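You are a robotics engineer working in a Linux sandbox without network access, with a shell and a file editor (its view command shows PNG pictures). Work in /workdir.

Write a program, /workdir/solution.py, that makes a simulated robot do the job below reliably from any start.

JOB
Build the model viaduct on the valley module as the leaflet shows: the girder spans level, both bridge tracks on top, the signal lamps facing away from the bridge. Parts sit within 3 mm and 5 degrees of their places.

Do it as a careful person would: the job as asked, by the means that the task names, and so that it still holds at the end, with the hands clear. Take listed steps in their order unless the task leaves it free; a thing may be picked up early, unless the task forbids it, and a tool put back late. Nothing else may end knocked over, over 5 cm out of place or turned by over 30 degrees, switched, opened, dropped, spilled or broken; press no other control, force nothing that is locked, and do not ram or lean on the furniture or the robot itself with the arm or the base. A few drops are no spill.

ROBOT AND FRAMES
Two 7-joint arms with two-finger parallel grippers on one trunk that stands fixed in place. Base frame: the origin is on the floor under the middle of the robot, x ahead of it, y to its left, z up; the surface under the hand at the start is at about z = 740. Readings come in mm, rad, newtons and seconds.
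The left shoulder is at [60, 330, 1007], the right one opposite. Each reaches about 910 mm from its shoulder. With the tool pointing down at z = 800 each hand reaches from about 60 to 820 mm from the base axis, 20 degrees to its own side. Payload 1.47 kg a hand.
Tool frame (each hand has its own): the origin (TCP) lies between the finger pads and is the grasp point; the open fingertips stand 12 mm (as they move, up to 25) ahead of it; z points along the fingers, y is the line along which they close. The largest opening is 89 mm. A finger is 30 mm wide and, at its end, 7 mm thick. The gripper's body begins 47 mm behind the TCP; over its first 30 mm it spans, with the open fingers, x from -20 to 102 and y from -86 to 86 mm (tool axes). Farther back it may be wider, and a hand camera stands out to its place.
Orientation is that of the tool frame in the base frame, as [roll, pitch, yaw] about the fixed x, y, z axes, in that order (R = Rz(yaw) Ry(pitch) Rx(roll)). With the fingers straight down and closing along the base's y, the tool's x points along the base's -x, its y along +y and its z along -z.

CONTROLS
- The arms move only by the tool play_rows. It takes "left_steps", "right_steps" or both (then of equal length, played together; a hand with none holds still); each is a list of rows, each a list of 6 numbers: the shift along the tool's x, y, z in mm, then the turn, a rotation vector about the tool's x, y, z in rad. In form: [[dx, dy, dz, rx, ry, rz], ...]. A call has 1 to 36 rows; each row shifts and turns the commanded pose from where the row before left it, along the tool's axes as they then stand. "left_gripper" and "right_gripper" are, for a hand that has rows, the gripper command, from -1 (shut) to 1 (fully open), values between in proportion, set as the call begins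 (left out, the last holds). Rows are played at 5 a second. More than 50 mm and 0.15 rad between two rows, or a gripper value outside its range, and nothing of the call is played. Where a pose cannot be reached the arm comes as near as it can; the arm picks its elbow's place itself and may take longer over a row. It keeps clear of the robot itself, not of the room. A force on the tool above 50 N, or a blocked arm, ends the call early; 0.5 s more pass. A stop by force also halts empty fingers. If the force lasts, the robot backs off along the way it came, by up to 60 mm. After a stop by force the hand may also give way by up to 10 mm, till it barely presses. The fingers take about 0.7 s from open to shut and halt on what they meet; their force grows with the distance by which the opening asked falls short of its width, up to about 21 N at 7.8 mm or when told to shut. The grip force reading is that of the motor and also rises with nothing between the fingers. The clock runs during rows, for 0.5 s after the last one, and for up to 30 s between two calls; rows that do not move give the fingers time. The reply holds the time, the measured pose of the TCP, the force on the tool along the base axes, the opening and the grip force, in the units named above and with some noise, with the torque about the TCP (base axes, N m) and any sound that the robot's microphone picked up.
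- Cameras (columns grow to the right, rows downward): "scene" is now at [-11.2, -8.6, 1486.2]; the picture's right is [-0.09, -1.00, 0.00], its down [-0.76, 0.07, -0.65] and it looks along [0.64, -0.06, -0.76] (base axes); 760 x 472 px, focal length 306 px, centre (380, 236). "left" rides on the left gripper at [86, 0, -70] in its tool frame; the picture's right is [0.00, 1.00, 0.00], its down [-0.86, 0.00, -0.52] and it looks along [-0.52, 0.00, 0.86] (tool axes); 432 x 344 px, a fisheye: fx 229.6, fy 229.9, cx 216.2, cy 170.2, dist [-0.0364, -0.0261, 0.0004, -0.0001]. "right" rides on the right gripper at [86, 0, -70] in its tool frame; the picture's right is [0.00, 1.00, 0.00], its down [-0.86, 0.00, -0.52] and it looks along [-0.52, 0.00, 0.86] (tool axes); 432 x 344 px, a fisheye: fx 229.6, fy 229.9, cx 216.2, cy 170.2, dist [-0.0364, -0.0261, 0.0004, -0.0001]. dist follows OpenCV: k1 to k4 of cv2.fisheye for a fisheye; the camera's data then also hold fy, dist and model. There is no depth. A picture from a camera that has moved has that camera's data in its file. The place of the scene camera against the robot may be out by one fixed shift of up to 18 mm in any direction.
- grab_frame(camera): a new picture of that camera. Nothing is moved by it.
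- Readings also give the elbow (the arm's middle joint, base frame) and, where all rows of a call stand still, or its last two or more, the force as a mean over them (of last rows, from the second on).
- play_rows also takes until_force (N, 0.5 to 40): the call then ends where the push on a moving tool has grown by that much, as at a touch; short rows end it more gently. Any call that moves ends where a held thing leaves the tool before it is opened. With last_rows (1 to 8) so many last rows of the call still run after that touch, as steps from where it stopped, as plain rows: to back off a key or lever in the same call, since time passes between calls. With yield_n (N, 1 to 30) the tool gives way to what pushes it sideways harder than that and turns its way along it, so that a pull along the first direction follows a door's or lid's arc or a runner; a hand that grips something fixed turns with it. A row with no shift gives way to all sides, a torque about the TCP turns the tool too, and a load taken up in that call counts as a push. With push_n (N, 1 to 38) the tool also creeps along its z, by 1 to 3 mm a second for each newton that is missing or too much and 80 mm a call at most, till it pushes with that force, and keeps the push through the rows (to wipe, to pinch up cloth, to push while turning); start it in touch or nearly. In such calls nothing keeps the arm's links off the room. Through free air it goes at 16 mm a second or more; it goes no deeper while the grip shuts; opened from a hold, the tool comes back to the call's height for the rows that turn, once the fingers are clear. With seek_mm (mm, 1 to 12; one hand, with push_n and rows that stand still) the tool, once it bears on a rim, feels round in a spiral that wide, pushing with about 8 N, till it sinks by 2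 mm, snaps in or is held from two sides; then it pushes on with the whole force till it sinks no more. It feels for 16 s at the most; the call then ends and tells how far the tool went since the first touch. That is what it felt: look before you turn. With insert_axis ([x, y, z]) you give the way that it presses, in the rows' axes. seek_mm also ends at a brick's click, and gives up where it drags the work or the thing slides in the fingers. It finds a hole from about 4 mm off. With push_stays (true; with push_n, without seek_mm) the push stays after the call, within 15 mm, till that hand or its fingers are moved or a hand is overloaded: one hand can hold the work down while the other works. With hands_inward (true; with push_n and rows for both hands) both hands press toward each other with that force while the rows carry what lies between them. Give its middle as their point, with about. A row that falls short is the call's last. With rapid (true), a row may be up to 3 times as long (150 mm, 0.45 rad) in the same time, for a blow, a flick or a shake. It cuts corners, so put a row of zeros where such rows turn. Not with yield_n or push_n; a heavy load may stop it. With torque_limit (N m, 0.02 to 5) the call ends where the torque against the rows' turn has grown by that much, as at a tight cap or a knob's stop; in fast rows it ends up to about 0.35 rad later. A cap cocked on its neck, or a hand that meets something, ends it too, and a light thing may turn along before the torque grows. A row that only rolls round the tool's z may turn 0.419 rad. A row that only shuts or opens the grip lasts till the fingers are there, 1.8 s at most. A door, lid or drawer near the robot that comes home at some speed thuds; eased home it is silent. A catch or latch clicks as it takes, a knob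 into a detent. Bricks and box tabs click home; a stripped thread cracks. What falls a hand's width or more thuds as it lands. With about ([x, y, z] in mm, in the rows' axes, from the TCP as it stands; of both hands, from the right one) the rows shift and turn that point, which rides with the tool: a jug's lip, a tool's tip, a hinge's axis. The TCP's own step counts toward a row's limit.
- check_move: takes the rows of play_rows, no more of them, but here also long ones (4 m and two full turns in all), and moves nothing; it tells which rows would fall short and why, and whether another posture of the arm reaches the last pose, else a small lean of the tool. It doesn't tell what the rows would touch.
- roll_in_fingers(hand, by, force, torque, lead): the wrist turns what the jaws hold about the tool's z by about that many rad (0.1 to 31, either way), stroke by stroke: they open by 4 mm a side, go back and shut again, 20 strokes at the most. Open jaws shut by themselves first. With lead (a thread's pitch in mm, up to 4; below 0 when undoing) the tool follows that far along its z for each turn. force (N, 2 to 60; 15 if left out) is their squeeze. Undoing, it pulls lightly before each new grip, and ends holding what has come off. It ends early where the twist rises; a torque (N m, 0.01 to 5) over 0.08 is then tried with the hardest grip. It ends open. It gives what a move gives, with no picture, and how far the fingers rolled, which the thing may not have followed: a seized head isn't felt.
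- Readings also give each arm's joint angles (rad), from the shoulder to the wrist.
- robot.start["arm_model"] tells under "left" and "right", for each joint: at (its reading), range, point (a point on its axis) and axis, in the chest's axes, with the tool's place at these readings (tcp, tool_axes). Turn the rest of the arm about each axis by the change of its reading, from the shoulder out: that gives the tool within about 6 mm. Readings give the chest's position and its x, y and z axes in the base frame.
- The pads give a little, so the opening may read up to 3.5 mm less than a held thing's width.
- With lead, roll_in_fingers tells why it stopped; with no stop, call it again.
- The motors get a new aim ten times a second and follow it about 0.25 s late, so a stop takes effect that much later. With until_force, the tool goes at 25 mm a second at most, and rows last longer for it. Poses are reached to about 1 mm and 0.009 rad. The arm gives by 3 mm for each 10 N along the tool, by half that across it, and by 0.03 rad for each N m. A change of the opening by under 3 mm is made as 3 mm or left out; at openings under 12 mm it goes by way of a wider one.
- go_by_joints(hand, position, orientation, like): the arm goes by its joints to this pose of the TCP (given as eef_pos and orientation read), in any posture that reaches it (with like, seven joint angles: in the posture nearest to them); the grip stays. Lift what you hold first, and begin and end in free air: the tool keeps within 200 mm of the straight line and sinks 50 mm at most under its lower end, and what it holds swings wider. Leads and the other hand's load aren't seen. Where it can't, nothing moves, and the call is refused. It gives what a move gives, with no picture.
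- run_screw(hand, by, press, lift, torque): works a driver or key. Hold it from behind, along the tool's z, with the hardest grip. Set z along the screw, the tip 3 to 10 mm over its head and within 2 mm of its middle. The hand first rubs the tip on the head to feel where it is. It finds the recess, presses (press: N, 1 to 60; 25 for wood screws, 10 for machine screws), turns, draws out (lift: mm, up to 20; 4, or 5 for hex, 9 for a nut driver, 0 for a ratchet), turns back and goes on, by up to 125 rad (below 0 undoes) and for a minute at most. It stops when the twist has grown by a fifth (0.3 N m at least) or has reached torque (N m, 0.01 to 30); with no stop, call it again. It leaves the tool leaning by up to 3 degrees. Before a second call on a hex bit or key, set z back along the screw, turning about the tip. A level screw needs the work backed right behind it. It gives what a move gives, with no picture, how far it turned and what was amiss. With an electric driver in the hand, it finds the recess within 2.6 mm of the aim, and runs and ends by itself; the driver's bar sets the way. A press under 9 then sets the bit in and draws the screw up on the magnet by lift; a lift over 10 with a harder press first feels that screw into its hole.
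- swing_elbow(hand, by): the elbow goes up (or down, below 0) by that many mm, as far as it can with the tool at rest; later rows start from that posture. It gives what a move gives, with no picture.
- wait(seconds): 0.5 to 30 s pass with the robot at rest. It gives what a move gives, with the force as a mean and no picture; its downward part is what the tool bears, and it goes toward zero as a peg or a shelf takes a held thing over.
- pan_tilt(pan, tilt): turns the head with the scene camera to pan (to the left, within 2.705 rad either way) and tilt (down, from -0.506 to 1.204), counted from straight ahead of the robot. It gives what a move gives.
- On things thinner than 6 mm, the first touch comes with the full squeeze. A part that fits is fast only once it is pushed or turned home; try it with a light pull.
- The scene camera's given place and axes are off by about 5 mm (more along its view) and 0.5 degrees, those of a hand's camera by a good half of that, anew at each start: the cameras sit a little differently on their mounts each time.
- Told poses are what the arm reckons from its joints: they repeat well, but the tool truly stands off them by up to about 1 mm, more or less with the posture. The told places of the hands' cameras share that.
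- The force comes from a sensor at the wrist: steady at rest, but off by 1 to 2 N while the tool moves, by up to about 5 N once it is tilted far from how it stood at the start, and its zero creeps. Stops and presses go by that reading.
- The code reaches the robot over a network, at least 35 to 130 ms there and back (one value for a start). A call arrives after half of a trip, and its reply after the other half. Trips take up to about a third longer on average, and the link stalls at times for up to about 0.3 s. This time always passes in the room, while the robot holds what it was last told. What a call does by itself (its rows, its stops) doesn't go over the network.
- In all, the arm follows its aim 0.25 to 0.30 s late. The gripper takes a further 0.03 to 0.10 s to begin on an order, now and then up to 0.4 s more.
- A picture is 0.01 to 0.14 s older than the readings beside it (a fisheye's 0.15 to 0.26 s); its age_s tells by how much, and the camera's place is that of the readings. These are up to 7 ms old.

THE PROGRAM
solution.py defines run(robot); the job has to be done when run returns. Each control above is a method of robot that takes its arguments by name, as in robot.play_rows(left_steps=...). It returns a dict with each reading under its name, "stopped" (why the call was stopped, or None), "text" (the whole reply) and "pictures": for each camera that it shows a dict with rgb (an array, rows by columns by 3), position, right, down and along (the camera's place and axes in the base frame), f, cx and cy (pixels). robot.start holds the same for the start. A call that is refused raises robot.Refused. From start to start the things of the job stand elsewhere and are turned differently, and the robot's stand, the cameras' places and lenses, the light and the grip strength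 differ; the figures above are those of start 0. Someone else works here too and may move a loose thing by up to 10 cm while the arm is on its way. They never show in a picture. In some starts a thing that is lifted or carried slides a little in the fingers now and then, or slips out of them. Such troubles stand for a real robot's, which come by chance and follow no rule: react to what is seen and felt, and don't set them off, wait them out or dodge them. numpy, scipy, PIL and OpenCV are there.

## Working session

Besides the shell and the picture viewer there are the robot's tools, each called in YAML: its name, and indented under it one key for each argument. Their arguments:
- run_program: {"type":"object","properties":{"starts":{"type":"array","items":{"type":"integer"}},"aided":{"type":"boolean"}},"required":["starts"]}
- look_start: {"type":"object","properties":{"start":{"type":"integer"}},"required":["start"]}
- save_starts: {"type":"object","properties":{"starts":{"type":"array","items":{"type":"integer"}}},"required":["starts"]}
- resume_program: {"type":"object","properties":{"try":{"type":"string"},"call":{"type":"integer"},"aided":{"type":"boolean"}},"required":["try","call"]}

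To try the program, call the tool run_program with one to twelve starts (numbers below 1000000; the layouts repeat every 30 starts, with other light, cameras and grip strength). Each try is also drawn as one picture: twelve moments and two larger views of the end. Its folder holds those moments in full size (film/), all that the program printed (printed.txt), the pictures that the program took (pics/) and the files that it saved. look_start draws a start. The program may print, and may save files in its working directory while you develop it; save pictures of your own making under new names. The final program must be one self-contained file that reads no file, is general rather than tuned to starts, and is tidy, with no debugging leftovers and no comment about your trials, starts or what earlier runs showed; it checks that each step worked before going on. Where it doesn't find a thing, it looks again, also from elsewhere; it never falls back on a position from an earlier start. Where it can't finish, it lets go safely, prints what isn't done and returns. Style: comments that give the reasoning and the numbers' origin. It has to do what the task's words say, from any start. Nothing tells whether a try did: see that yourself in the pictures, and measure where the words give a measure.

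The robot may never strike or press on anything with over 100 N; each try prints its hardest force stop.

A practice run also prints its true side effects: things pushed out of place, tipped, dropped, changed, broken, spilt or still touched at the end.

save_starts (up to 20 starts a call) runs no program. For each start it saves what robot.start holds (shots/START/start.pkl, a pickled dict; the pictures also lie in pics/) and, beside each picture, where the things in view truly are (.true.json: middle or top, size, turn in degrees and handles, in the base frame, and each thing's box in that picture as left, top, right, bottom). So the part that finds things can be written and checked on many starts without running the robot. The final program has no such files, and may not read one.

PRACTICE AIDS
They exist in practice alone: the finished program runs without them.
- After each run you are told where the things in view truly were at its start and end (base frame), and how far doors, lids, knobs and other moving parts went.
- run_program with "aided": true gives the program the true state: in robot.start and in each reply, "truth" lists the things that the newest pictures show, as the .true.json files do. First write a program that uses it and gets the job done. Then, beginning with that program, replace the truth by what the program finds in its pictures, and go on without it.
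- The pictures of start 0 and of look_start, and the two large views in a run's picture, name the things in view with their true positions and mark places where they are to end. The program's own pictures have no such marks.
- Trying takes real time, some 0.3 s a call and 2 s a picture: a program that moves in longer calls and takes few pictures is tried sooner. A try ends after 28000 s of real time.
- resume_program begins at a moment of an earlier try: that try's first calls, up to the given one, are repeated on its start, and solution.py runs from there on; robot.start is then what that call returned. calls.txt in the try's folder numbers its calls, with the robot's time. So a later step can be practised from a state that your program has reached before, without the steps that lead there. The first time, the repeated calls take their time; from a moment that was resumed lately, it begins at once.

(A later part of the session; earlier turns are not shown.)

```bash
cd /workdir && cat src/c_view.py src/d_room.py src/e_move.py
```

```text
# ---------------------------------------------------------------- pictures and edge fitting

class View:
    """One picture with its camera's lens and place."""

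    def __init__(self, picture):
        self.rgb = picture['rgb'].astype(np.float32)
        self.focal = np.array([picture['f'], picture.get('fy', picture['f'])])
        self.centre = np.array([picture['cx'], picture['cy']])
        self.dist = picture.get('dist') if picture.get('model') == 'fisheye' else None
        self.told = pose_along(picture['position'], [picture['right'], picture['down'], picture['along']])
        self.place = self.told
        self.in_front = []      # the robot's own solids with their poses
        smooth = cv2.GaussianBlur(self.rgb, (0, 0), 0.6)
        self.slopes = [cv2.Scharr(smooth, -1, dx, 1 - dx) / 32 for dx in (1, 0)]
        # Most of a picture is plain, so the lower slopes in its middle tell its grain.
        self.grain = max(0.5, np.percentile(np.linalg.norm(self.slopes[0][40:-60, 90:-90], axis=2), 30))

    def detail(self):
        """The fine light and dark pattern, with strong edges counting little more than faint ones."""
        grey = self.rgb.mean(2)
        return np.tanh((cv2.GaussianBlur(grey, (0, 0), 1.0) - cv2.GaussianBlur(grey, (0, 0), 2.5)) / (2 * self.grain))

    def pixels(self, points):
        """Where points given in the camera's axes lie in the picture."""
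        side, depth = points[..., :2], points[..., 2:]
        if self.dist is None:
            return self.centre + self.focal * side / np.maximum(depth, 1.0)
        radius = np.hypot(side[..., :1], side[..., 1:]) + 1e-9
        angle = np.arctan2(radius, depth)
        bent = np.minimum(angle, 1.2) ** 2
        k = self.dist
        return self.centre + self.focal * side * (angle / radius * (1 + bent * (k[0] + bent * (k[1] + bent * (k[2] + bent * k[3])))))

    def project(self, points):
        return self.pixels(apply(inv(self.place), points))

    def covers(self, pixels, margin=4):
        """Whether pixels lie in the picture; a fisheye's goes black 222 px from its centre."""
        inside = ((pixels > margin) & (pixels < np.array(self.rgb.shape[1::-1]) - 1 - margin)).all(-1)
        if self.dist is not None:
            inside &= np.linalg.norm(pixels - self.centre, axis=-1) < 212 - margin
        return inside

    def sees(self, points, others=()):
        """Whether points lie in the picture with none of the robot or the other solids before them."""
        seen = self.covers(self.project(points))
        for (solid, where), grow in [(s, 1.5) for s in self.in_front] + [(s, -0.25) for s in others]:
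            if seen.any():
                back = inv(where)
                seen[seen] = ~solid.hides(apply(back, self.place[:3, 3]), apply(back, points[seen]), grow)
        return seen


def sample(image, pixels):
    """Reads an image between its pixels."""
    flat = np.asarray(pixels, np.float32).reshape(-1, 2)
    grid = np.resize(flat, (-(-len(flat) // 512), 512, 2))     # remap takes rows of under 32767
    values = cv2.remap(image, grid, None, cv2.INTER_LINEAR, borderMode=cv2.BORDER_REPLICATE)
    return values.reshape(-1, *image.shape[2:])[:len(flat)].reshape(*np.shape(pixels)[:-1], *image.shape[2:])


class Sighting:
    """The edges of one shape in one picture. `relative` turns fit parameters into its pose in the camera's axes."""

    def __init__(self, view, shape, where, relative, others=(), keep=None):
        self.view, self.relative = view, relative
        seen = shape.facing(apply(inv(where), view.place[:3, 3]))
        if keep is not None:
            seen &= keep
        seen[seen] = view.sees(apply(where, shape.points[seen]), others)
        self.points, self.pieces = shape.points[seen], shape.pieces[seen]

    def pixels(self, x, points=None):
        return self.view.pixels(apply(self.relative(x), self.points if points is None else points))

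    def contrast(self, x, steps):
        """The change of colour across each piece at steps along its normal, in units of the grain."""
        at = self.pixels(x)
        along = self.pixels(x, self.points + self.pieces / 2) - self.pixels(x, self.points - self.pieces / 2)
        normal = unit(along[:, ::-1] * (1, -1) + 1e-9)
        grid = (at[:, None, None] + normal[:, None, None] * steps[:, None, None]
                + along[:, None, None] * np.array([-1 / 3, 0, 1 / 3])[:, None])
        across = sum(sample(self.view.slopes[i], grid).mean(2) * normal[:, i, None, None] for i in (0, 1))
        return at, normal, np.linalg.norm(across, axis=-1) / self.view.grain

    def match(self, x, reach):
        """For each piece the likeliest edge within reach: its normal, its line's offset and a weight."""
        steps = np.arange(-reach - 0.5, reach + 0.75, 0.5)
        at, normal, strength = self.contrast(x, steps)
        before, middle, after = strength[:, :-2], strength[:, 1:-1], strength[:, 2:]
        peaks = np.sqrt(middle) * ((middle >= before) & (middle > after))
        best = np.argmax(peaks * np.exp(-(steps[1:-1] / reach) ** 2), axis=1)
        pick = np.arange(len(at)), best
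        offset = steps[1:-1][best] + 0.25 * (before - after)[pick] / np.minimum((before - 2 * middle + after)[pick], -1e-6)
        power = peaks[pick] ** 8
        # Grain alone gives peaks of about 1.5, so the weight is a half at 3.
        return normal, (at * normal).sum(1) + np.clip(offset, -reach, reach), power / (power + 3.0 ** 4)

    def support(self, x):
        """For each piece how well an edge in the picture bears it out, from 0 to 1."""
        if not len(self.points):
            return np.zeros(0)
        normal, line, weight = self.match(x, 1.5)
        return weight * np.exp(-((self.pixels(x) * normal).sum(1) - line) ** 2 / 1.5)


def fit(sightings, doubt, reaches, start=None):
    """Finds the parameters that lay the shapes' edges on the pictures' edges.

    Each parameter is expected within its `doubt` of zero. Edges are sought within each of the
    `reaches` (px) in turn. Returns the parameters and the mean support.
    """
    doubt = np.array(doubt, float)
    x = np.zeros(len(doubt)) if start is None else np.array(start, float)
    sightings = [s for s in sightings if len(s.points)]
    if not sightings:
        return x, 0.5
    for reach in reaches:
        matches = [s.match(x, reach) for s in sightings]
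        weight = np.concatenate([m[2] for m in matches])

        def misses(at):
            return np.concatenate([(s.pixels(at) * m[0]).sum(1) - m[1] for s, m in zip(sightings, matches)])

        miss = misses(x)
        slope = np.transpose([(misses(x + d) - miss) / 1e-3 for d in np.diag(doubt * 1e-3)])
        step = np.zeros(len(x))
        for _ in range(4):
            # Neighbouring pieces err alike, so each counts as good to 0.7 px though it reads finer.
            w = weight / (1 + ((miss + slope @ step) / (0.4 * reach)) ** 2) ** 2 / 0.7 ** 2
            normal = slope.T @ (slope * w[:, None]) + np.eye(len(x))
            step = -np.linalg.solve(normal, slope.T @ (w * miss) + x / doubt)
        x = x + step * doubt
    # A few pieces fit anywhere by chance, so ten that tell nothing are counted in.
    return x, np.concatenate([s.support(x) for s in sightings] + [np.full(10, 0.5)]).mean()


# ---------------------------------------------------------------- free room and reach

class Relief:
    """The bench as a map of heights in 1 mm cells. What clears it there also clears it on the way down."""

    CORNER, CELLS, MOST = np.array([-290, -700]), np.array([520, 1400]), 12

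    def __init__(self, module, solids):
        self.back = inv(module)
        # The bare table is left out, as the fingertips have to come within a millimetre or two of it.
        heights = np.full(self.CELLS, -50, np.int16)
        for solid, where in solids:
            self.add(heights, Solid(apply(self.back @ where, solid.blocks)))
        self.grown = [heights]
        for step in range(self.MOST):
            brush = cv2.getStructuringElement((cv2.MORPH_RECT, cv2.MORPH_CROSS)[step % 2], (3, 3))
            self.grown.append(cv2.dilate(self.grown[-1], brush) + 1)
        self.grown = np.array(self.grown).reshape(self.MOST + 1, -1)

    def add(self, heights, solid):
        for corners, normals, offsets in zip(solid.blocks, solid.normals, solid.offsets):
            low, high = [np.clip(c[:2] - self.CORNER, 0, self.CELLS).astype(int) for c in (corners.min(0), corners.max(0) + 2)]
            x, y = np.ogrid[low[0]:high[0], low[1]:high[1]]
            top, bottom = np.inf, -np.inf
            for (nx, ny, nz), offset in zip(normals, offsets):
                z = (offset + 0.3 - nx * (x + self.CORNER[0]) - ny * (y + self.CORNER[1])) / (nz if abs(nz) > 1e-6 else 1e-6)
                top, bottom = (top, np.maximum(bottom, z)) if nz < -1e-6 else (np.minimum(top, z), bottom)
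            patch = heights[low[0]:high[0], low[1]:high[1]]
            patch[:] = np.where(top >= bottom, np.maximum(patch, top), patch)

    def cells(self, points):
        return np.clip(points[..., :2] - self.CORNER + 0.5, 0, self.CELLS - 1).astype(int) @ (self.CELLS[1], 1)

    def heights(self, points):
        """The heights at places in the module's frame."""
        return self.grown[2, self.cells(points)].clip(0)

    def buried(self, cloud, where):
        """How many points of a cloud at a pose lie more than 2 mm under the surface."""
        points = apply(self.back @ where, cloud)
        return (points[:, 2] + 2 < self.grown[0, self.cells(points)]).sum()

    def room(self, cloud, poses, floor=-np.inf):
        """For each pose the mm between the cloud and the nearest thing, up to MOST.

        It is -1 where they meet, or where the cloud comes nearer to the table than `floor`.
        """
        rooms = []
        for where in np.reshape(poses, (-1, 4, 4)):
            points = apply(self.back @ where, cloud)
            cell = self.cells(points)
            near = points[:, 2] <= self.grown[-1, cell]
            rooms.append((points[near, 2] > self.grown[:, cell[near]]).all(1).sum() * (points[:, 2].min() >= floor) - 1)
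        return np.array(rooms)


def relief_of(module, parts, bench=BENCH):
    return Relief(module, [(MODULE, module), (Solid(bench), module), *[(part.kind.shape, part.where) for part in parts]])


class Arm:
    """An arm's joints, as the start's arm model gives them."""

    def __init__(self, start, name):
        model = start['arm_model'][name]
        chest = pose_along(start['chest position'], start['chest axes'])
        self.zero, self.limits = np.array(model['at']), np.array(model['range'])
        self.points, self.axes = apply(chest, model['point']), unit(np.array(model['axis']) @ chest[:3, :3].T)
        self.tool = chest @ pose_along(model['tcp'], model['tool_axes'])
        self.shoulder = self.points[0]

    def forward(self, joints):
        """For rows of joint angles: the tool's poses, and each joint's point and axis."""
        T, step = np.tile(np.eye(4), (2, len(joints), 1, 1))
        points, axes = [], []
        for point, axis, angles in zip(self.points, self.axes, np.transpose(joints - self.zero)):
            points.append(T[:, :3, :3] @ point + T[:, :3, 3])
            axes.append(T[:, :3, :3] @ axis)
            step[:, :3, :3] = Rotation.from_rotvec(np.outer(angles, axis)).as_matrix()
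            step[:, :3, 3] = point - step[:, :3, :3] @ point
            T = T @ step
        return T @ self.tool, np.stack(points, 1), np.stack(axes, 1)

    def inverse(self, poses):
        """Joint angles with the elbow up for each pose; NaN where it is out of easy reach.

        The last joint only rolls the tool, so five joints are solved for the tool's place and
        pointing, and the third stays put. Its other values are tried where that fails.
        """
        poses = np.reshape(poses, (-1, 4, 4))
        found, free = np.full((len(poses), 7), np.nan), [0, 1, 3, 4, 5]
        for swivel in (0.0, 0.5, -0.5):
            todo = np.isnan(found[:, 0])
            goal = poses[todo]
            q = np.tile([0, 0.4, swivel, 1.6, 0, 1.2, 0], (len(goal), 1))
            out = goal[:, :3, 3] - self.shoulder
            q[:, 0] = np.arctan2(out[:, 1], out[:, 0]) * np.sign(self.axes[0, 2]) - swivel / 2
            for _ in range(14):
                T, points, axes = self.forward(q)
                tcp, pointing = T[:, None, :3, 3], T[:, None, :3, 2]
                miss = np.c_[(goal[:, :3, 3] - tcp[:, 0]) / 300, goal[:, :3, 2] - pointing[:, 0]]
                slope = np.concatenate([np.cross(axes, tcp - points) / 300, np.cross(axes, pointing)], 2)[:, free]
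                step = np.linalg.solve(slope @ slope.transpose(0, 2, 1) + 1e-4 * np.eye(5), slope @ miss[..., None])[..., 0]
                q[:, free] += step / np.maximum(1, np.abs(step).max(1, keepdims=True) / 0.5)
            q[:, 6] = np.arctan2((np.cross(T[:, :3, 0], goal[:, :3, 0]) * axes[:, 6]).sum(1), (T[:, :3, 0] * goal[:, :3, 0]).sum(1))
            good = (np.abs(miss).max(1) < 2e-3) & ((q > self.limits[:, 0] + 0.1) & (q < self.limits[:, 1] - 0.1)).all(1)
            # The elbow is straight at 0.4 rad and the arm follows rows badly near there.
            good &= q[:, 3] > 0.72
            found[np.flatnonzero(todo)[good]] = q[good]
            if good.all():
                break
        return found


# ---------------------------------------------------------------- moving and looking

class Trouble(Exception):
    """Something didn't go as planned; the step is then taken again from a new look."""


class Refusal(Trouble):
    """The robot would not take a call, and nothing moved."""


class Hand(Arm):
    def __init__(self, start, name):
        super().__init__(start, name)
        self.name, self.side = name, 1 if name == 'left' else -1
        self.correction = np.zeros(6)   # how its camera truly sits against the told place
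        self.part = None                # what it holds
        self.grip = None                # how it took that
        self.width = None               # the opening last read while holding it
        self.hold = None                # that part's pose in the tool's frame
        self.looks = None               # how that part showed in the last picture
        self.balks = []                 # where on the table it can't be set down
        self.aim = None                 # the pose last commanded, while the arm is known to follow it
        self.parked = False
        # Beside its own shoulder and above all things: out of the other arm's way and the scene camera's.
        self.parking = pose((330, 470 * self.side, 1080)) @ turn_z(90 * self.side) @ DOWN


class Mover:
    """Moves one hand at a time and keeps it clear of what is known to stand on the bench."""

    def __init__(self, robot):
        self.robot, self.reading = robot, robot.start
        self.hands = [Hand(robot.start, name) for name in ('left', 'right')]
        self.relief = None
        self.last_held = None           # where a part was last in a hand

    def call(self, control, **arguments):
        """Uses one of the robot's controls, and tells why it stopped, if it did."""
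        try:
            self.reading = getattr(self.robot, control)(**arguments)
        except self.robot.Refused as refusal:
            raise Refusal(f'{control} was refused: {refusal}') from None
        stopped = self.reading['stopped']
        for hand in self.hands:
            if hand.part is not None:
                self.last_held = self.read(hand, 'eef_pos')
                # Fingers that close further may still hold the part by a narrower place; empty ones are shut in 0.7 s.
                if self.read(hand, 'width') < hand.width - 2:
                    self.reading = self.robot.wait(seconds=1.0)
                hand.width = self.read(hand, 'width')
                if hand.width < 1 or 'left the tool' in (stopped or ''):
                    name, hand.part = hand.part.kind.name, None
                    raise Trouble(f'the {name} slipped out of the fingers')
        return stopped

    def read(self, hand, what):
        return np.array(self.reading[f'{hand.name}_{what}'])

    def tool(self, hand):
        return pose(self.read(hand, 'eef_pos'), Rotation.from_euler('xyz', self.read(hand, 'orientation')).as_rotvec())

    def opening(self, hand):
        return round(float(self.read(hand, 'width')))

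    def cloud(self, hand):
        """The hand with what it holds, as points in the tool's frame."""
        points = gripper_cloud(self.opening(hand))
        return points if hand.part is None else np.concatenate([points, apply(hand.hold, hand.part.kind.cloud)])

    def commanded(self, hand):
        """The pose that the next row goes on from. The joints follow it in steps of 0.1 degrees, so
        reckoning from the measured pose would add one such step's error to the next."""
        now = self.tool(hand)
        return now if hand.aim is None or gap(now, hand.aim)[0] > 1.6 else hand.aim

    def slide(self, hand, *poses, step=20.0, **options):
        """Goes straight from pose to pose in rows of so many mm; tells why it stopped, if it did."""
        rows = []
        for begin, end in zip((self.commanded(hand), *poses), poses):
            way = inv(begin) @ end
            shift, turn = way[:3, 3], turn_of(way)
            count = int(max(np.linalg.norm(shift) / step, np.linalg.norm(turn) / 0.08)) + 1
            rows += [[*(shift @ pose(turn=turn * i / count)[:3, :3] / count).tolist(), *(turn / count).tolist()] for i in range(count)]
        for first in range(0, len(rows), 36):
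            hand.aim = None
            if stopped := self.call('play_rows', **{f'{hand.name}_steps': rows[first:first + 36]}, **options):
                return stopped
        hand.aim = poses[-1]
        return None

    def lower(self, hand, goal, *onward, **options):
        """Goes down to a pose, coming straight over it in the first 4 mm, and from there on through others."""
        drop = self.commanded(hand)[2, 3] - goal[2, 3]
        return self.slide(hand, *[shifted(goal, (0, 0, drop - 4))] * int(drop > 6), goal, *onward, **options)

    def rise(self, hand, height):
        return self.slide(hand, shifted(self.commanded(hand), (0, 0, height)), step=12.0)

    def fingers(self, hand, opening):
        self.call('play_rows', **{f'{hand.name}_steps': [[0] * 6] * 4, f'{hand.name}_gripper': min(1, opening / 44.5 - 1)})

    def routes(self, hand, goal):
        """Ways to a pose as lists of joint angles, shortest first: straight, or drawn up and back at either end."""
        def detours(end):
            back = unit((hand.shoulder - end[:3, 3]) * (1, 1, 0))
            poses = [shifted(end, (0, 0, up) + away * way) for up in (50, 120) for away in (0, 70, 160)
                     for way in (back, np.array([-1, 0, 0]))[:2 if away else 1]]
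            return [[]] + [[q] for q in hand.inverse(poses) if np.isfinite(q[0])]

        first, last = self.read(hand, 'joint angles'), hand.inverse(goal)[0]
        if np.isnan(last[0]):
            return []
        routes = [[first, *a, *b, last] for a, b in itertools.product(detours(self.tool(hand)), detours(goal))]
        return sorted(routes, key=lambda route: len(route) / 4 + np.abs(np.diff(route, axis=0)[:, :6]).sum())

    def clear_route(self, hand, goal, refused):
        """The shortest route that clears the bench and leads by none of the refused steps between postures."""
        cloud, ends, verdicts = self.cloud(hand), np.array([hand.forward([self.read(hand, 'joint angles')])[0][0], goal]), {}

        def rooms(poses):
            return np.full(len(poses), Relief.MOST) if self.relief is None else self.relief.room(cloud, poses, floor=10)

        def clear(a, b):
            if (key := (*a, *b)) not in verdicts:
                # No point of the hand moves much more than 15 mm between two of these postures.
                poses = hand.forward(np.linspace(a, b, int(np.abs(b - a) @ (45, 45, 20, 30, 20, 20, 8)) + 2))[0]
                # The hand keeps 10 mm from everything. Where it begins or ends nearer than that, it gains room as it moves off.
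                away = np.linalg.norm(poses[:, None, :2, 3] - ends[:, :2, 3], axis=2)
                needed = (at_ends - 1 + np.maximum(0, away - 30) // 8).min(1).clip(None, 10)
                verdicts[key] = (rooms(poses) >= needed).all() and not any(np.allclose((a, b), leg, atol=0.05) for leg in refused)
            return verdicts[key]

        at_ends = rooms(ends)
        for route in self.routes(hand, goal) if at_ends[1] >= 2 else ():
            if all(map(clear, route, route[1:])):
                return route
        raise Trouble(f'no clear way for the {hand.name} hand')

    def swing(self, hand, begin, end, to=None):
        """Goes from one posture to another. The robot may refuse a wide turn, most of all with a load, and yet take its halves."""
        hand.parked, hand.aim = False, None
        to = hand.forward([end])[0][0] if to is None else to
        try:
            stopped = self.call('go_by_joints', hand=hand.name, position=to[:3, 3].tolist(), like=end.tolist(),
                                orientation=Rotation.from_matrix(to[:3, :3]).as_euler('xyz').tolist())
        except Refusal:
            if np.abs(end - begin).max() < 0.6:
                raise
            self.swing(hand, begin, (begin + end) / 2)
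            self.swing(hand, (begin + end) / 2, end, to)
        else:
            if stopped:
                raise Trouble(f'the {hand.name} arm stopped on its way: {stopped}')

    def travel(self, hand, goal):
        """Goes through free air to a pose, once the other arm is out of the way."""
        other, refused = self.hands[hand is self.hands[0]], []
        if not other.parked and goal is not hand.parking:
            self.travel(other, other.parking)
        while len(refused) < 12:
            route = self.clear_route(hand, goal, refused)
            try:
                for leg in zip(route, route[1:]):
                    self.swing(hand, *leg, goal if leg[1] is route[-1] else None)
            except Refusal as refusal:
                note('PRINT', 'refused leg', leg[0], leg[1], str(refusal))
                refused.append(leg)
            else:
                hand.parked, hand.aim = goal is hand.parking, goal
                return
        raise Trouble(f'the {hand.name} arm finds no way')

    def look(self, hand):
        """A picture from a hand at rest; it may be a quarter second old, hence the wait."""
        self.call('wait', seconds=0.5)
        view = View(self.robot.grab_frame(camera=hand.name)['pictures'][hand.name])
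        view.hand, view.tool = hand, self.tool(hand)
        view.place = nudged(view.told, hand.correction)
        view.in_front = [(gripper(self.opening(hand)), view.told @ inv(MOUNT))]
        return view
```

```bash
cd /workdir && cat src/g_plan.py; cat x_dev.py; cat mk.py; cat dev.py; cat sh.py; cat mkres.py
```

```text
# ---------------------------------------------------------------- choosing hands and grips

# `onset` is the tool's pose in the part's frame as the fingers shut, `tool` once they have squared the part up.
Grip = collections.namedtuple('Grip', 'onset tool width opening cost')
Move = collections.namedtuple('Move', 'cost part hand grip goal seated', defaults=[None] * 5)

CARRY = 115     # the tallest part stands 100 mm high


class Part:
    def __init__(self, kind, where):
        self.kind = kind
        self.where = where      # while it is held: where it was taken from
        self.step = None        # the step of the leaflet that it fulfils

    @property
    def middle(self):
        return apply(self.where, self.kind.middle)


@functools.lru_cache(None)
def grips_from(kind, up, spare):
    """The ways to take a part that has this side up: by each pair of faces, the camera on either side, the hand leaning or not."""
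    found, up = [], unit(np.array(up))
    for faces, side in itertools.product(kind.spares if spare else kind.faces, (1, -1)):
        if abs(faces.across @ up) > 0.6:
            continue
        along = unit(np.cross(up, faces.across * side))
        plumb = pose_along((0, 0, 0), [along, faces.across * side, np.cross(along, faces.across * side)])
        pad = np.array([(a, 0, fingertip(faces.width) - b) for a in range(-15, 16) for b in range(36)])
        skew = pose(faces.bearing, up * np.radians(faces.swivel)) @ turn_x(faces.tip) @ inv(pose(faces.bearing))
        # The lower fingertip stays 1.5 mm above what the part lies on.
        most = ((faces.bearing - kind.corners) @ up).max() - 1.5 - abs(faces.across @ up) * (faces.width / 2 + 12)
        depths = [(min(faces.depth, most), 0)] + [(5, 1.5)] * int(up[2] < 1 and min(faces.depth, most) > 8)
        for (depth, dearer), lean in itertools.product(depths, (0, 10, -10, 20, -20, 30, -30, 45, -45, 60, -60)):
            if depth < 2.5:
                continue
            points = apply(turn_y(lean), pad)
            bears = points[np.abs(points[:, 2].max() - depth - points[:, 2]) < 1.5].mean(0)
            tool = pose(faces.bearing) @ plumb @ pose((-bears[0], 0, depth - points[:, 2].max())) @ turn_y(lean)
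            if kind.shape.distance(apply(tool, gripper_cloud(round(faces.width + 1), -30))).min() < -0.1:
                continue
            # 7 mm of play on each side is ample; 4 mm gets in beside a close neighbour; a tilted part needs more.
            for play, tighter in ((7 + 20 * abs(faces.across @ up), 0), (4, 0.8)):
                opening = round(faces.width + 2 * play + 30 * np.radians(abs(faces.swivel)))
                if 14 <= opening <= 88:
                    found.append(Grip(skew @ tool, tool, faces.width, opening, faces.cost + dearer + tighter))
    return found


def grips(kind, where, spare=False):
    """The grips that suit a part as it lies, and those that suit it upright."""
    ups = [(0, 0, 1)] + [tuple(where[2, :3].round(2))] * int(where[2, 2] < 0.999)
    return [grip for up in ups for grip in grips_from(kind, up, spare)]


def touches(kind, where):
    """The ways to set the shut fingertips 3 mm over the upper side of a part, as grips of no width."""
    points, normals, _, _ = kind.shape.skin(4.0)
    # Pressed near its rim, a part tips up or slips out from under the fingers.
    inner = np.abs(points - kind.middle) < 0.7 * (kind.high - kind.middle)
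    points = apply(where, points[(normals @ where[2, :3] > 0.7) & (inner.sum(1) >= 2)])
    points, found = np.random.default_rng(0).permutation(points)[:30], []
    leans = [np.eye(4), *[turn(degrees) for turn in (turn_y, turn_x) for degrees in (20, -20, 35, -35, 50, -50)]]
    for heading, lean in itertools.product(range(0, 360, 30), leans):
        # Together the tips are 30 by 14 mm; leaning, they touch with their lowest edge.
        edge = np.r_[np.sign(lean[2, :2].round(3)) * (15, 7), fingertip(0)]
        for point in points:
            tool = inv(where) @ pose(point + 3 * Z) @ turn_z(heading) @ DOWN @ lean @ pose(-edge)
            # Drawn by a point far from its middle, a part swings round.
            found.append(Grip(tool, tool, 0, 0, np.linalg.norm((point - apply(where, kind.middle))[:2]) / 30))
    return found


def from_above(tools):
    """Whether the hand leans by 65 degrees at most, and its closing line by 35."""
    return (tools[..., 2, 2] < -0.42) & (np.abs(tools[..., 2, 1]) < 0.58)


def release_opening(grip):
    """4 mm of play on each side. Under 12 mm the fingers would go by way of a wider opening."""
    return round(max(14, grip.width + 8))


def approach_height(kind, where):
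    """How far above its place a carried part arrives: over the standing parts, and on the module over its banks."""
    height = height_of(kind.cloud, where)
    return CARRY if height < 5 else max(35, 142 - height)


def lying_over(kind, where, parts):
    """The parts that are in the way of lifting a part from a pose or lowering it there."""
    points, normals, _, _ = kind.shape.skin(3.0)
    # Pins and girders reach up to 5.5 mm into what rests on them.
    points = apply(where, points[normals @ where[2, :3] < -0.5]) + (0, 0, 6.5)
    return [part for part in parts if part.kind.shape.hides(
        apply(inv(part.where), points[0] + 1e4 * Z), apply(inv(part.where), points), -0.5).sum() > 1]


def cheapest(moves):
    return min([Move(np.inf), *moves], key=lambda move: move.cost)


class Planner:
    """Prices the ways to move a part. Tight room, a stretched arm, a leaning hand and a poor view cost more.

    When it is `bold`, it also uses the spare grips and reaches in among the other kits' small things.
    """

    def __init__(self, world, part, without=(), bold=False):
        self.world, self.hands, self.module, self.part, self.kind = world, world.hands, world.module, part, part.kind
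        self.without = (part, *without)
        others = [other for other in world.parts if other not in self.without]
        self.relief = relief_of(self.module, others)
        self.at_hand = relief_of(self.module, others, TALL_THINGS) if bold else self.relief
        if holder := next((hand for hand in self.hands if hand.part is part), None):
            self.grips = [holder.grip._replace(tool=inv(holder.hold))]
            self.fetch = np.array([[0 if hand is holder else np.inf] for hand in self.hands])
            self.level = len(self.kind.rests) - 1
        else:
            # What lies partly under a leaflet can't be lifted, and what the pads turn needs room to turn.
            covered = overlap(self.kind, part.where, [(Solid(TALL_THINGS), self.module)]) > 6
            buried = self.relief.buried(self.kind.cloud, part.where)
            self.grips, self.fetch = self.usable([grip for grip in grips(self.kind, part.where, bold) if not covered and self.relief.buried(
                self.kind.cloud, part.where @ grip.onset @ inv(grip.tool)) <= buried])
            self.level = np.argmax([max(rest[2, :3] @ part.where[2, :3] for rest in rests) for rests in self.kind.rests])
        self.tools = np.reshape([grip.tool for grip in self.grips], (-1, 4, 4))

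    def usable(self, options):
        """Those of the grips with which a hand can come down on the part, cheapest first, and their costs."""
        where, itself = self.part.where, Relief(self.module, [(self.kind.shape, self.part.where)])
        costs = self.access(options, where, True, relief=self.at_hand)
        for g, (failed, opening) in itertools.product(np.flatnonzero(np.isfinite(costs).any(0)), self.world.failures):
            # What has failed is likely to fail again, and so is what is much like it.
            shift, turn = gap(where @ options[g].onset, failed)
            costs[:, g] += 6 * (shift < 10 and turn < 15) + 2 * (shift < 80 and (opening == 0) == (options[g].opening == 0))
        best = [g for g in np.argsort(costs.min(0)) if np.isfinite(costs[:, g].min())
                and itself.room(gripper_cloud(options[g].opening), where @ options[g].onset)[0] >= 0]
        return [options[g] for g in best], costs[:, best]

    def access(self, options, where, picking, seated=False, relief=None):
        """What it costs each hand to take or leave the part at a pose with each grip; infinite where it can't."""
        costs = np.full((len(self.hands), len(options)), np.inf)
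        tools = where @ np.reshape([grip.onset if picking else grip.tool for grip in options], (-1, 4, 4))
        clouds = [gripper_cloud(grip.opening if picking else release_opening(grip)) for grip in options]
        rooms = np.array([(relief or self.relief).room(cloud, tool, floor=1)[0] if from_above(tool) or not grip.width else -1
                          for grip, cloud, tool in zip(options, clouds, tools)])
        free = np.flatnonzero(rooms >= 2)
        if not len(free):
            return costs
        raised = tools[free]
        raised[:, 2, 3] += [max(40, CARRY - height_of(clouds[g], tools[g])) for g in free] if picking else approach_height(self.kind, where)
        for hand, row in zip(self.hands, costs):
            joints = hand.inverse(np.r_[tools[free], raised]).reshape(2, -1, 7)
            row[free] = np.where(np.abs(joints[0] - joints[1]).max(1) < 1,
                                 np.maximum(0, (1.1 - joints[..., 3].min(0)) / 0.4) ** 2 + 0.6 * np.abs(joints[..., 2]).max(0), np.inf)
        for g in np.flatnonzero(np.isfinite(costs).any(0)):
            costs[:, g] += (4 / rooms[g]) ** 2 + 2 * np.arccos(-tools[g, 2, 2].clip(-1, 1)) ** 2 + options[g].cost * picking
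            if seated:
                costs[:, g] += 3 / (3 + self.foot_in_view(where @ pose((0, 0, self.kind.pauses[-1])), options[g]))
        return costs

    def foot_in_view(self, where, grip):
        """How many pieces of the edges of the part's foot the hand's own camera sees."""
        eye = (grip.tool @ MOUNT)[:3, 3]
        foot = self.kind.rough.points[self.kind.rough.facing(eye) & (self.kind.rough.points[:, 2] < 11)]
        return (~MODULE.hides(apply(inv(self.module) @ where, eye), apply(inv(self.module) @ where, foot), 0)).sum() if len(foot) else 0

    def to(self, goal, seated):
        """The cheapest single move to a pose."""
        usable = np.flatnonzero(from_above(goal @ self.tools))[:100]
        costs = self.fetch[:, usable] + self.access([self.grips[g] for g in usable], goal, False, seated)
        return cheapest(Move(cost, self.part, self.hands[h], self.grips[usable[g]], goal, seated) for (h, g), cost in np.ndenumerate(costs))

    def overhangs(self, where):
        return apply(self.relief.back @ where, self.kind.cloud)[:, 0].min() < TABLE_TOP[0][0] + 12

    def spots(self, rest, avoid):
        """Poses on the bare table with room all round.

        Those straight ahead of the robot, where both hands reach well, come first; but not those by the
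        table's edge, where a part that slips would fall to the floor.
        """
        rest = pose((0, 0, -apply(rest, self.kind.cloud)[:, 2].min())) @ pose(-apply(rest, self.kind.middle) * (1, 1, 0)) @ rest
        places = [self.module @ pose((x, y, 0)) for x in range(-185, 120, 25) for y in range(-360, 361, 40)]
        for place in sorted(places, key=lambda place: np.linalg.norm(place[:2, 3] - (450, 0)) + 4 * max(0, self.module[0, 3] - 130 - place[0, 3])):
            if all(np.linalg.norm(place[:2, 3] - point[:2]) > 150 for point in avoid):
                for spot in (place @ turn_z(degrees) @ rest for degrees in range(0, 360, 45)):
                    if not self.overhangs(spot) and self.relief.room(self.kind.cloud, spot)[0] == Relief.MOST:
                        yield spot

    def by_way_of(self, rest, goals, seated, avoid):
        """The first of two moves that bring the part to one of the goals, with it lying so on the table in between."""
        options = [grip for grip in grips(self.kind, rest) if grip.cost < 2.1 and from_above(rest @ grip.onset)]
        arrive = np.min([self.access(options, goal, False, seated) for goal in goals], 0) if goals else np.zeros((2, len(options)))
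        order = np.argsort(arrive.min(0) + [grip.cost for grip in options])[:40]
        options, arrive, best = [options[g] for g in order], arrive[:, order], Move(np.inf)
        if not from_above(rest @ self.tools).any() or np.isinf(arrive).all():
            return best
        for count, spot in enumerate(itertools.islice(self.spots(rest, avoid), 320)):
            first = self.to(spot, False)
            if first.cost < best.cost:
                best = cheapest([best, first._replace(cost=first.cost + (self.access(options, spot, True) + arrive).min())])
            if best.cost < self.fetch.min() + arrive.min() + 0.5 + count / 10:
                break
        return best

    def to_table(self, seats=(), avoid=()):
        """A move to the table that brings the part nearer to a seat: upright if it can be, else lying more handily than now."""
        goals = list(seats)
        for level, rests in enumerate(self.kind.rests[:self.level + 1]):
            best = cheapest(self.by_way_of(rest, goals, level == 0, avoid) for rest in rests)
            if np.isfinite(best.cost):
                break
            goals = [spot for rest in rests for spot in itertools.islice(self.spots(rest, avoid), 0, 120, 7)]
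        return best

    def drag(self):
        """A move that slides a low part, under the shut fingertips, to where it can be gripped so much better that this pays."""
        where, cloud, moves = self.part.where, self.kind.cloud, []
        worthwhile = np.ptp(apply(where, cloud)[:, 2]) < 50 and self.fetch.min(initial=np.inf) > 3
        options, start = self.usable(touches(self.kind, where) if worthwhile else [])
        options, start, buried = options[:120], start[:, :120], self.relief.buried(cloud, where)
        for degrees in range(0, 360, 30) if options else ():
            costs = start
            for length in range(20, 141, 20):
                goal = shifted(where, turn_z(degrees)[:3, 0] * length)
                costs = np.maximum(costs, self.access(options, goal, True, relief=self.at_hand))
                if self.relief.buried(cloud, goal) > buried or self.overhangs(goal) or np.isinf(costs.min()):
                    break
                if length % 40 == 20 and self.relief.buried(cloud, goal) == 0:
                    h, g = np.unravel_index(costs.argmin(), costs.shape)
                    onward = Planner(self.world, Part(self.kind, goal), self.without).fetch.min(initial=np.inf)
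                    moves.append(Move(3 + costs[h, g] + length / 100 + onward, self.part, self.hands[h], options[g], goal, False))
        return cheapest(move for move in moves if move.cost < self.fetch.min(initial=np.inf))

    def toward(self, seat):
        """The next move toward a seat: straight there, unless the part lies fallen or a new grip would do much better."""
        seats = [seat @ turn_z(degrees) for degrees in self.kind.turns]
        move = cheapest(self.to(goal, True) for goal in seats if self.level == 0)
        if move.cost > 3 and self.grips:
            relay = self.to_table(seats)
            # A makeshift grip is worse for seating than for setting down.
            if np.isinf(move.cost) or relay.cost + 1 < move.cost + move.grip.cost:
                return relay
        return move
import pickle,traceback,time
_T0=time.time(); _LOG=open('notes.txt','w'); _REC=[]
def _f(a):
    if isinstance(a,str) or isinstance(a,(bool,int,np.bool_)): return str(a)
    a=np.asarray(a,float)
    return f'{float(a):.2f}' if a.ndim==0 else '['+' '.join(f'{v:.1f}' for v in a)+']'
def note(*a):
    _LOG.write(('\n' if a[0] in('MOVE','survey','module','PRINT') else '\n  ' if a[0] in ('alt','down','shut','left','confirm','built','found','place') else ' | ')+' '.join(map(_f,a))); _LOG.flush()
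_print=print
def print(*a): _print(*a); note('PRINT',*map(str,a))
class Spy:
    def __init__(s,r): s.r=r; s.start=r.start; s.Refused=r.Refused; s.pic=None; s.n=0
    def __getattr__(s,n):
        def f(**k):
            if time.time()-_T0>1500: raise RuntimeError('dev time limit')
            try: o=getattr(s.r,n)(**k); s.n+=1
            except s.Refused: note("refused"); raise
            if n=='grab_frame': s.pic=o
            elif o['stopped'] and 'as much as was asked' not in o['stopped']: note('PRINT','call',s.n,n,o['stopped'][:100],o['left_eef_pos'],o['right_eef_pos'])
            if 'heard' in o['text'] or 'sound' in o['text']: note('PRINT','call',s.n,str([l for l in o['text'].split('\n') if 'heard' in l or 'sound' in l]))
            return o
        return f
_look=Builder.look
def _spy_look(self,hand):
    v=_look(self,hand); o=self.robot.pic
    _REC.append(dict(pic=o['pictures'][hand.name],truth=o.get('truth'),hand=hand.name,tool=v.tool,corr=hand.correction.copy(),opening=self.opening(hand),module=self.module,call=self.robot.n,
        parts=[(p.kind.name,p.where,p.step is not None) for p in self.parts],held=hand.part and hand.part.kind.name,hold=hand.hold))
    note('#'+str(len(_REC)-1)); return v
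Builder.look=_spy_look
_run=run
def run(robot):
    try: _run(Spy(robot))
    except Exception: _print(traceback.format_exc()[-100:]); note('PRINT',traceback.format_exc())
    pickle.dump(_REC,open('rec.pkl','wb')); _LOG.write('\n'); _LOG.close()
import sys,glob
# usage: mk.py [extra files]; concatenates src and dev extras into solution.py
src=''.join(open(f).read() for f in sorted(glob.glob('/workdir/src/[a-y]_*.py')))
for f in sys.argv[1:]: src+='\n\n'+open(f).read()
open('/workdir/solution.py','w').write(src)
compile(src,'solution.py','exec'); print(len(src.splitlines()),'lines')
import glob,pickle,vz,time
for _f in sorted(glob.glob('/workdir/src/[a-y]_*.py')): exec(compile(open(_f).read(),_f,'exec'))
np.set_printoptions(precision=1,suppress=True,linewidth=160)
def wire(im,v,solid,T,s,col=(0,255,0)):
    for b in solid.blocks:
        for i,j,_,_ in EDGES:
            P=apply(T,b[i]+np.outer(np.linspace(0,1,12),b[j]-b[i])); C=apply(inv(v.place),P)
            if C[:,2].min()<5: continue
            cv2.polylines(im,[((v.project(P)+.5)*s*16).astype(np.int32)],False,col,1,cv2.LINE_AA,4)
def canvas(v,s=2): return cv2.resize(v.rgb.astype(np.uint8),None,fx=s,fy=s,interpolation=cv2.INTER_CUBIC)
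def dots(im,g,x,s):
    if len(g.points):
        for p,q in zip(g.pixels(x),g.support(x)): cv2.circle(im,tuple(((p+.5)*s*16).astype(int)),18,(int(255*(1-q)),int(255*q),0),-1,cv2.LINE_AA,4)
KINDS={'short stone pier':SHORT,'medium stone pier':MEDIUM,'tall stone pier':TALL,'stone abutment':ABUTMENT,'girder span':SPAN,'bridge track':TRACK,'track signal':SIGNAL}
class H_:
    def __init__(s,n): s.name=n; s.correction=np.zeros(6)
def load_views(run):
    L=pickle.load(open(run+'/log.pkl','rb')); H={n:H_(n) for n in('left','right')}; V=[]; T={}
    for tag,cam,o,r in L:
        for t in o.get('truth',[]):
            if t['name'] in KINDS: T[tuple(t['centre'])]=(KINDS[t['name']],on_table(*t['centre'][:2],t['yaw']))
        v=View(o['pictures'][cam]); v.tag=tag
        if cam=='scene': S=v; continue
        v.hand=H[cam]; v.in_front=[(gripper(round(r[cam+'_width'])),v.told@inv(MOUNT))]; V.append(v)
    return S,V,H,list(T.values())
def yaw(T): return np.degrees(np.arctan2(T[1,0],T[0,0]))
BYNAME={k.name:k for k in KINDS.values()}
class Rec(dict):
    def __missing__(r,key):
        assert key=='view'
        v=View(r['pic']); v.tool=r['tool']; v.place=nudged(v.told,r['corr']); v.in_front=[(gripper(r['opening']),v.told@inv(MOUNT))]; v.hand=_HH[r['hand']]
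        if KEEP: r['view']=v
        return v
_HH={n:H_(n) for n in('left','right')}; KEEP=False
def rec(run): return [Rec(r) for r in pickle.load(open(f'/workdir/runs/{run}/rec.pkl','rb'))]
def show(R,idx,name='a',s=1.5,n=3,over=True,crop=None):
    ims=[]
    for i in idx:
        r=R[i]; v=r['view']; im=canvas(v,s)
        if over and r['held']: wire(im,v,BYNAME[r['held']].hull,v.tool@r['hold'],s,(255,255,0))
        im=np.ascontiguousarray(im[::-1,::-1])
        if crop: im=np.ascontiguousarray(im[int(crop[1]*s):int(crop[3]*s),int(crop[0]*s):int(crop[2]*s)])
        cv2.putText(im,str(i),(5,20),0,.7,(0,255,255),2); ims.append(im)
    vz.save(name,vz.tile(ims,n))
def note(*a): pass
def truths(R,idx):
    T={}
    for i in idx:
        for t in R[i]['truth'] or []:
            if t['name'] in KINDS: T[tuple(t['centre'])]=t
    return list(T.values())
import sys
exec(open('/workdir/dev.py').read())
show(rec(sys.argv[1]),eval(sys.argv[2]),**eval('dict('+(sys.argv[3] if len(sys.argv)>3 else '')+')'))
# writes x_res.py: the builder's state at a recorded look, for resume tests; prints the call to resume at
import sys,pickle,numpy as np,re
run,i=sys.argv[1],int(sys.argv[2]); R=pickle.load(open(f'runs/{run}/rec.pkl','rb')); r=R[i]
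corr={q['hand']:q['corr'].tolist() for q in R[:i+1]}
total=len(open(f'runs/{run}/calls.txt').read().strip().split('\n'))
looks=[int(l.split()[0]) for l in open(f'runs/{run}/calls.txt') if 'grab_frame' in l]
open('x_res.py','w').write(f'''
_init=Builder.__init__
def _res_init(self,robot):
    _init(self,robot); self.module=np.array({r['module'].tolist()}); K={{k.name:k for k,_,_ in STEPS}}
    for a,w in {[(a,w.tolist()) for a,w,b in r['parts'] if b]}:
        p=Part(K[a],np.array(w)); self.enter(p,p.where); self.parts.append(p)
    for h in self.hands: h.correction=np.array({corr}.get(h.name,[0]*6))
    self.relief=relief_of(self.module,self.parts); self.last_held=self.read(self.hands[0],'eef_pos')*0+np.array({R[i-1]['tool'][:3,3].tolist()})
    for h in self.hands:
        if height_of(self.cloud(h),self.tool(h))<160: self.draw_up(h)
Builder.__init__=_res_init
''')
print('call',looks[i-len(R)])
```

```bash
cd /workdir && ls runs/039_start43 && cut -c1-200 runs/039_start43/notes.txt | head -150
```

```text
calls.txt
film
film.png
notes.txt
pics
printed.txt
rec.pkl
solution.py
 | #0
module [591.6 -40.5] -0.01 0.81 | #1 | #2 | #3 | #4 | #5 | #6 | #7 | #8 | #9 | #10 | #11 | #12 | #13 | #14 | #15 | #16 | #17 | #18 | #19 | #20
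survey 20 [596.4 -40.0] -0.00 0.83
  found girder span 0.84 [507.4 -126.8 739.8] [-0.0 0.0 1.0]
  found girder span 0.82 [495.5 9.6 739.7] [0.0 0.0 1.0]
  found signal 0.79 [403.4 200.3 740.2] [-0.0 -0.0 1.0]
  found medium pier 0.77 [543.5 237.8 740.0] [0.0 0.0 1.0]
  found tall pier 0.77 [476.4 210.1 739.7] [-0.0 0.0 1.0]
  found signal 0.76 [502.4 -353.1 740.2] [0.0 0.0 1.0]
  found short pier 0.75 [533.8 -304.2 740.2] [0.0 0.0 1.0]
  found girder span 0.73 [480.9 127.1 739.7] [0.0 0.0 1.0]
  found girder span 0.72 [442.5 -379.3 739.8] [0.0 -0.0 1.0]
  found abutment 0.71 [497.3 -230.9 739.6] [0.0 0.0 1.0]
  found bridge track 0.69 [417.4 57.7 740.2] [0.0 0.0 1.0]
  found abutment 0.68 [662.3 226.7 739.7] [-0.0 0.0 1.0]
  found bridge track 0.65 [429.0 -144.0 739.7] [-0.0 -0.0 1.0]
MOVE abutment left 1.31 38 9.98 True 88.30 | #21 | near medium pier 0.75 | near abutment 0.73
  confirm abutment [0.3 0.1] 0.73 | #22
  confirm abutment [0.4 0.1] 0.77
  shut 38.10 27.90 [-0.1 -0.1 0.4] | #23 | hold [0.6 -0.8 0.3] [0.0 -0.4 0.0] 0.66  | #24 | hold [-0.3 0.9 -4.4] [0.1 1.4 -0.0] 0.63 SLID | off [-0.4 0.9 65.5] [3.1 21.6 4.6] | #25 | hold [0.0 -0.2 -0
  down 15 [-0.2 -0.2 15.5] False [0.1 0.2 -0.9] [-10.0 20.0 0.0] | #26 | hold [-0.3 -0.4 -0.1] [-0.2 0.1 -0.0] 0.62  | off [-0.7 0.1 15.4] [-1.8 2.5 1.8]
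  down -1.50 [0.4 -0.4 0.7] False [-0.8 0.4 1.6] [50.0 10.0 20.0] | #27 | #28
  left [-0.3 -0.1 0.3] [-0.1 0.2 -0.4] 0.74
MOVE abutment right 3.24 38 0.07 False 164.30 | #29 | near girder span 0.89 | near short pier 0.76 | near girder span 0.69 | near abutment 0.78 | near bridge track 0.80
  confirm abutment [0.3 0.3] 0.79 | #30
  confirm abutment [0.1 0.1] 0.71
  shut 38.10 27.80 [0.1 -0.2 -0.1] | #31 | hold [-0.2 -0.2 0.2] [-0.1 -0.1 -0.2] 0.72 
PRINT call 119 play_rows stopped in row 8 (right hand): the held thing left the tool; the commanded pose is now the measured  [330.0 470.2 1080.0] [492.7 -227.4 881.2]
PRINT the abutment slipped out of the fingers | #32 | #33 | #34 | #35 | #36 | #37 | #38 | #39 | #40 | #41 | #42 | #43 | #44 | #45 | #46 | #47 | #48 | #49 | #50 | #51
survey 20 [596.4 -40.1] -0.00 0.83
  found girder span 0.86 [507.4 -126.8 739.7] [-0.0 0.0 1.0]
  found girder span 0.82 [495.5 9.5 739.8] [0.0 0.0 1.0]
  found tall pier 0.79 [476.4 210.1 739.9] [-0.0 0.0 1.0]
  found signal 0.79 [403.4 200.4 740.4] [-0.0 -0.0 1.0]
  found signal 0.78 [502.5 -353.0 740.3] [0.0 0.0 1.0]
  found medium pier 0.77 [543.4 238.1 740.2] [0.0 0.0 1.0]
  found short pier 0.75 [534.1 -304.0 739.9] [0.0 -0.0 1.0]
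  found abutment 0.75 [471.1 -226.4 759.2] [0.0 -1.0 -0.0] | #52 | #53
  left [0.1 0.7 -0.3] [-0.4 -0.1 0.5] 0.74
  found girder span 0.72 [442.5 -379.3 739.6] [0.0 0.0 1.0]
  found girder span 0.72 [480.9 127.0 739.9] [0.0 -0.0 1.0]
  found bridge track 0.67 [417.3 57.5 740.5] [0.0 0.0 1.0]
  found bridge track 0.66 [429.1 -144.0 739.8] [-0.0 0.0 1.0]
  built abutment [1.3 1.4] 0.77 True
MOVE abutment right 6.35 24 45.13 False 308.90 | #54 | near girder span 0.72 | near signal 0.72 | near short pier 0.75 | near abutment 0.73 | near bridge track 0.76
  confirm abutment [1.0 0.4] 0.72 | #55
  confirm abutment [0.6 0.0] 0.72
  shut 24.00 28.30 [1.0 0.0 1.2] | #56 | hold [1.1 0.6 0.2] [0.5 0.0 -0.5] 0.80  | refused | #57 | hold [-0.3 1.2 0.4] [0.8 -0.4 0.2] 0.77  | near girder span 0.70 | near short pier 0.76 | near bridge
  down [1.7 0.8 0.0] | #58 | #59
  left [0.0 1.1 -0.7] [-0.6 0.9 -1.1] 0.79
MOVE abutment right 1.04 38 0.00 True 360.80 | #60 | near girder span 0.88 | near short pier 0.79 | near girder span 0.67 | near bridge track 0.70 | near abutment 0.73
  confirm abutment [0.6 0.7] 0.73 | #61
  confirm abutment [0.2 0.2] 0.77
  shut 38.10 27.60 [0.5 -0.2 -0.1] | #62 | hold [-0.3 -0.1 0.3] [-0.1 0.0 0.0] 0.76 
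PRINT call 237 go_by_joints stopped (right hand): the held thing left the tool; the commanded pose is now the measured one [329.9 470.2 1080.3] [511.3 -226.5 942.0]
PRINT call 237 ['heard: thud']
PRINT the abutment slipped out of the fingers | #63 | #64 | #65 | #66 | #67 | #68 | #69 | #70 | #71 | #72 | #73 | #74 | #75 | #76 | #77 | #78 | #79 | #80 | #81 | #82
survey 20 [596.4 -40.1] -0.00 0.82
  found girder span 0.83 [507.4 -126.9 739.6] [-0.0 0.0 1.0]
  found girder span 0.82 [495.5 9.4 739.7] [0.0 0.0 1.0]
  found short pier 0.81 [526.1 -325.6 749.2] [-1.0 -0.0 0.3] | #83 | #84
  left [0.0 -0.1 -0.1] [0.1 -0.3 0.1] 0.74
  found signal 0.81 [403.7 200.4 740.9] [-0.0 -0.0 1.0]
  found tall pier 0.78 [476.5 209.9 739.8] [0.0 -0.0 1.0]
  found medium pier 0.77 [543.5 237.9 740.1] [0.0 -0.0 1.0]
  found abutment 0.76 [512.9 -239.2 751.5] [-1.0 0.0 0.0] | #85 | #86
  left [-0.5 -0.1 -0.1] [-0.2 0.2 -0.1] 0.64
  found girder span 0.71 [481.1 127.0 739.9] [0.0 0.0 1.0]
  found girder span 0.69 [441.2 -380.1 739.8] [0.0 0.0 1.0]
  found bridge track 0.68 [417.4 57.6 740.2] [0.0 0.0 1.0]
  found bridge track 0.66 [428.3 -142.1 739.8] [0.0 -0.0 1.0]
  found signal 0.54 [438.8 -488.4 751.5] [0.4 0.9 -0.1] | #87 | #88
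  left [4.0 -1.7 0.9] [-8.7 11.3 -17.2] 0.47 | #89 | #90
  left [3.3 -2.1 4.5] [1.8 2.2 -20.3] 0.47
  built abutment [0.8 1.0] 0.78 True
  place [510.2 -378.0 764.0]
  place [522.3 -288.0 756.0] | #91 | #92 | #93
  place [594.3 -300.0 752.0] | #94 | #95 | #96
  found signal 0.66 [433.4 -221.4 751.0] [-0.0 -1.0 -0.0] | #97 | #98
  left [0.7 -0.0 -0.3] [-4.6 -1.3 -6.8] 0.58 | #99 | #100
  left [0.5 -0.1 0.3] [-0.2 -0.2 1.6] 0.53
  place [464.4 -94.0 748.0] | #101 | #102 | #103
  place [460.3 -202.0 748.0] | #104 | #105 | #106
  place [458.3 -352.0 748.0] | #107 | #108 | #109
  found signal 0.52 [678.7 486.9 737.4] [-0.0 0.2 1.0] | #110 | #111
  left [-0.3 -5.6 -1.7] [2.0 -1.2 -0.3] 0.42 | #112 | #113
  left [-1.0 -0.0 1.4] [-1.9 3.7 27.4] 0.39
  place [402.3 -244.0 760.0] | #114 | #115 | #116
  place [564.4 -100.0 768.0] | #117 | #118 | #119
  place [774.3 -298.1 756.0] | #120
  found signal 0.48 [633.4 -430.7 749.1] [0.0 1.0 -0.0] | #121 | #122
  left [-1.2 0.5 0.5] [0.2 0.3 -0.3] 0.40 | #123 | #124
  left [0.2 -1.3 0.4] [-3.4 -2.6 0.2] 0.41
  place [660.3 -200.1 800.0] | #125 | #126 | #127
  place [418.2 -482.0 748.0] | #128 | #129 | #130
  place [710.2 -428.1 744.0] | #131 | #132
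PRINT not found: signal | #133 | #134 | #135 | #136 | #137 | #138 | #139 | #140 | #141 | #142 | #143 | #144 | #145 | #146 | #147 | #148 | #149 | #150 | #151 | #152
survey 20 [596.4 -40.1] -0.00 0.83
  found girder span 0.84 [507.4 -126.8 739.8] [-0.0 0.0 1.0]
  found short pier 0.82 [526.1 -325.6 749.2] [-1.0 -0.0 0.2]
PRINT Traceback (most recent call last):
  File "solution.py", line 2006, in run
    try: _run(Spy(robot))
         ~~~~^^^^^^^^^^^^
  File "solution.py", line 1969, in run
    builder.build()
    ~~~~~~~~~~~~~^^
  File "solution.py", line 1942, in build
    self.survey()
    ~~~~~~~~~~~^^
  File "solution.py", line 1657, in survey
    places = self.find_missing(views, least) if self.missing() else []
             ~~~~~~~~~~~~~~~~~^^^^^^^^^^^^^^
  File "solution.py", line 1646, in find_missing
    views += self.examine(part, least)
             ~~~~~~~~~~~~^^^^^^^^^^^^^
  File "solution.py", line 1565, in examine
    views = self.views_round(apply(guess, part.kind.middle), above, count, views, part)
  File "solution.py", line 1553, in views_round
    self.travel(hand, tool)
    ~~~~~~~~~~~^^^^^^^^^^^^
  File "solution.py", line 819, in travel
    self.swing(hand, *leg, goal if leg[1] is route[-1] else None)
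    ~~~~~~~~~~^^^^^^^^^^^^^^^^^^^^^^^^^^^^^^^^^^^^^^^^^^^^^^^^^^^
  File "solution.py", line 799, in swing
    stopped = self.call('go_by_joints', hand=hand.name, position=to[:3, 3].tolist(), like=end.tolist(),
                        orientation=Rotation.from_matrix(to[:3, :3]).as_euler('xyz').tolist())
  File "solution.py", line 695, in call
    self.reading = getattr(self.robot, control)(**arguments)
                   ~~~~~~~~~~~~~~~~~~~~~~~~~~~~^^^^^^^^^^^^^
  File "solution.py", line 1989, in f
    if time.time()-_T0>1500: raise RuntimeError('dev time limit')
                             ^^^^^^^^^^^^^^^^^^^^^^^^^^^^^^^^^^^^
RuntimeError: dev time limit
```

```bash
cd /workdir && OMP_NUM_THREADS=1 python3 sh.py 039_start43 "[70+5,76,77,80,81,83,84,91,107,108,109,85]" "s=1.2,n=3"
```

```text
(no output)
```

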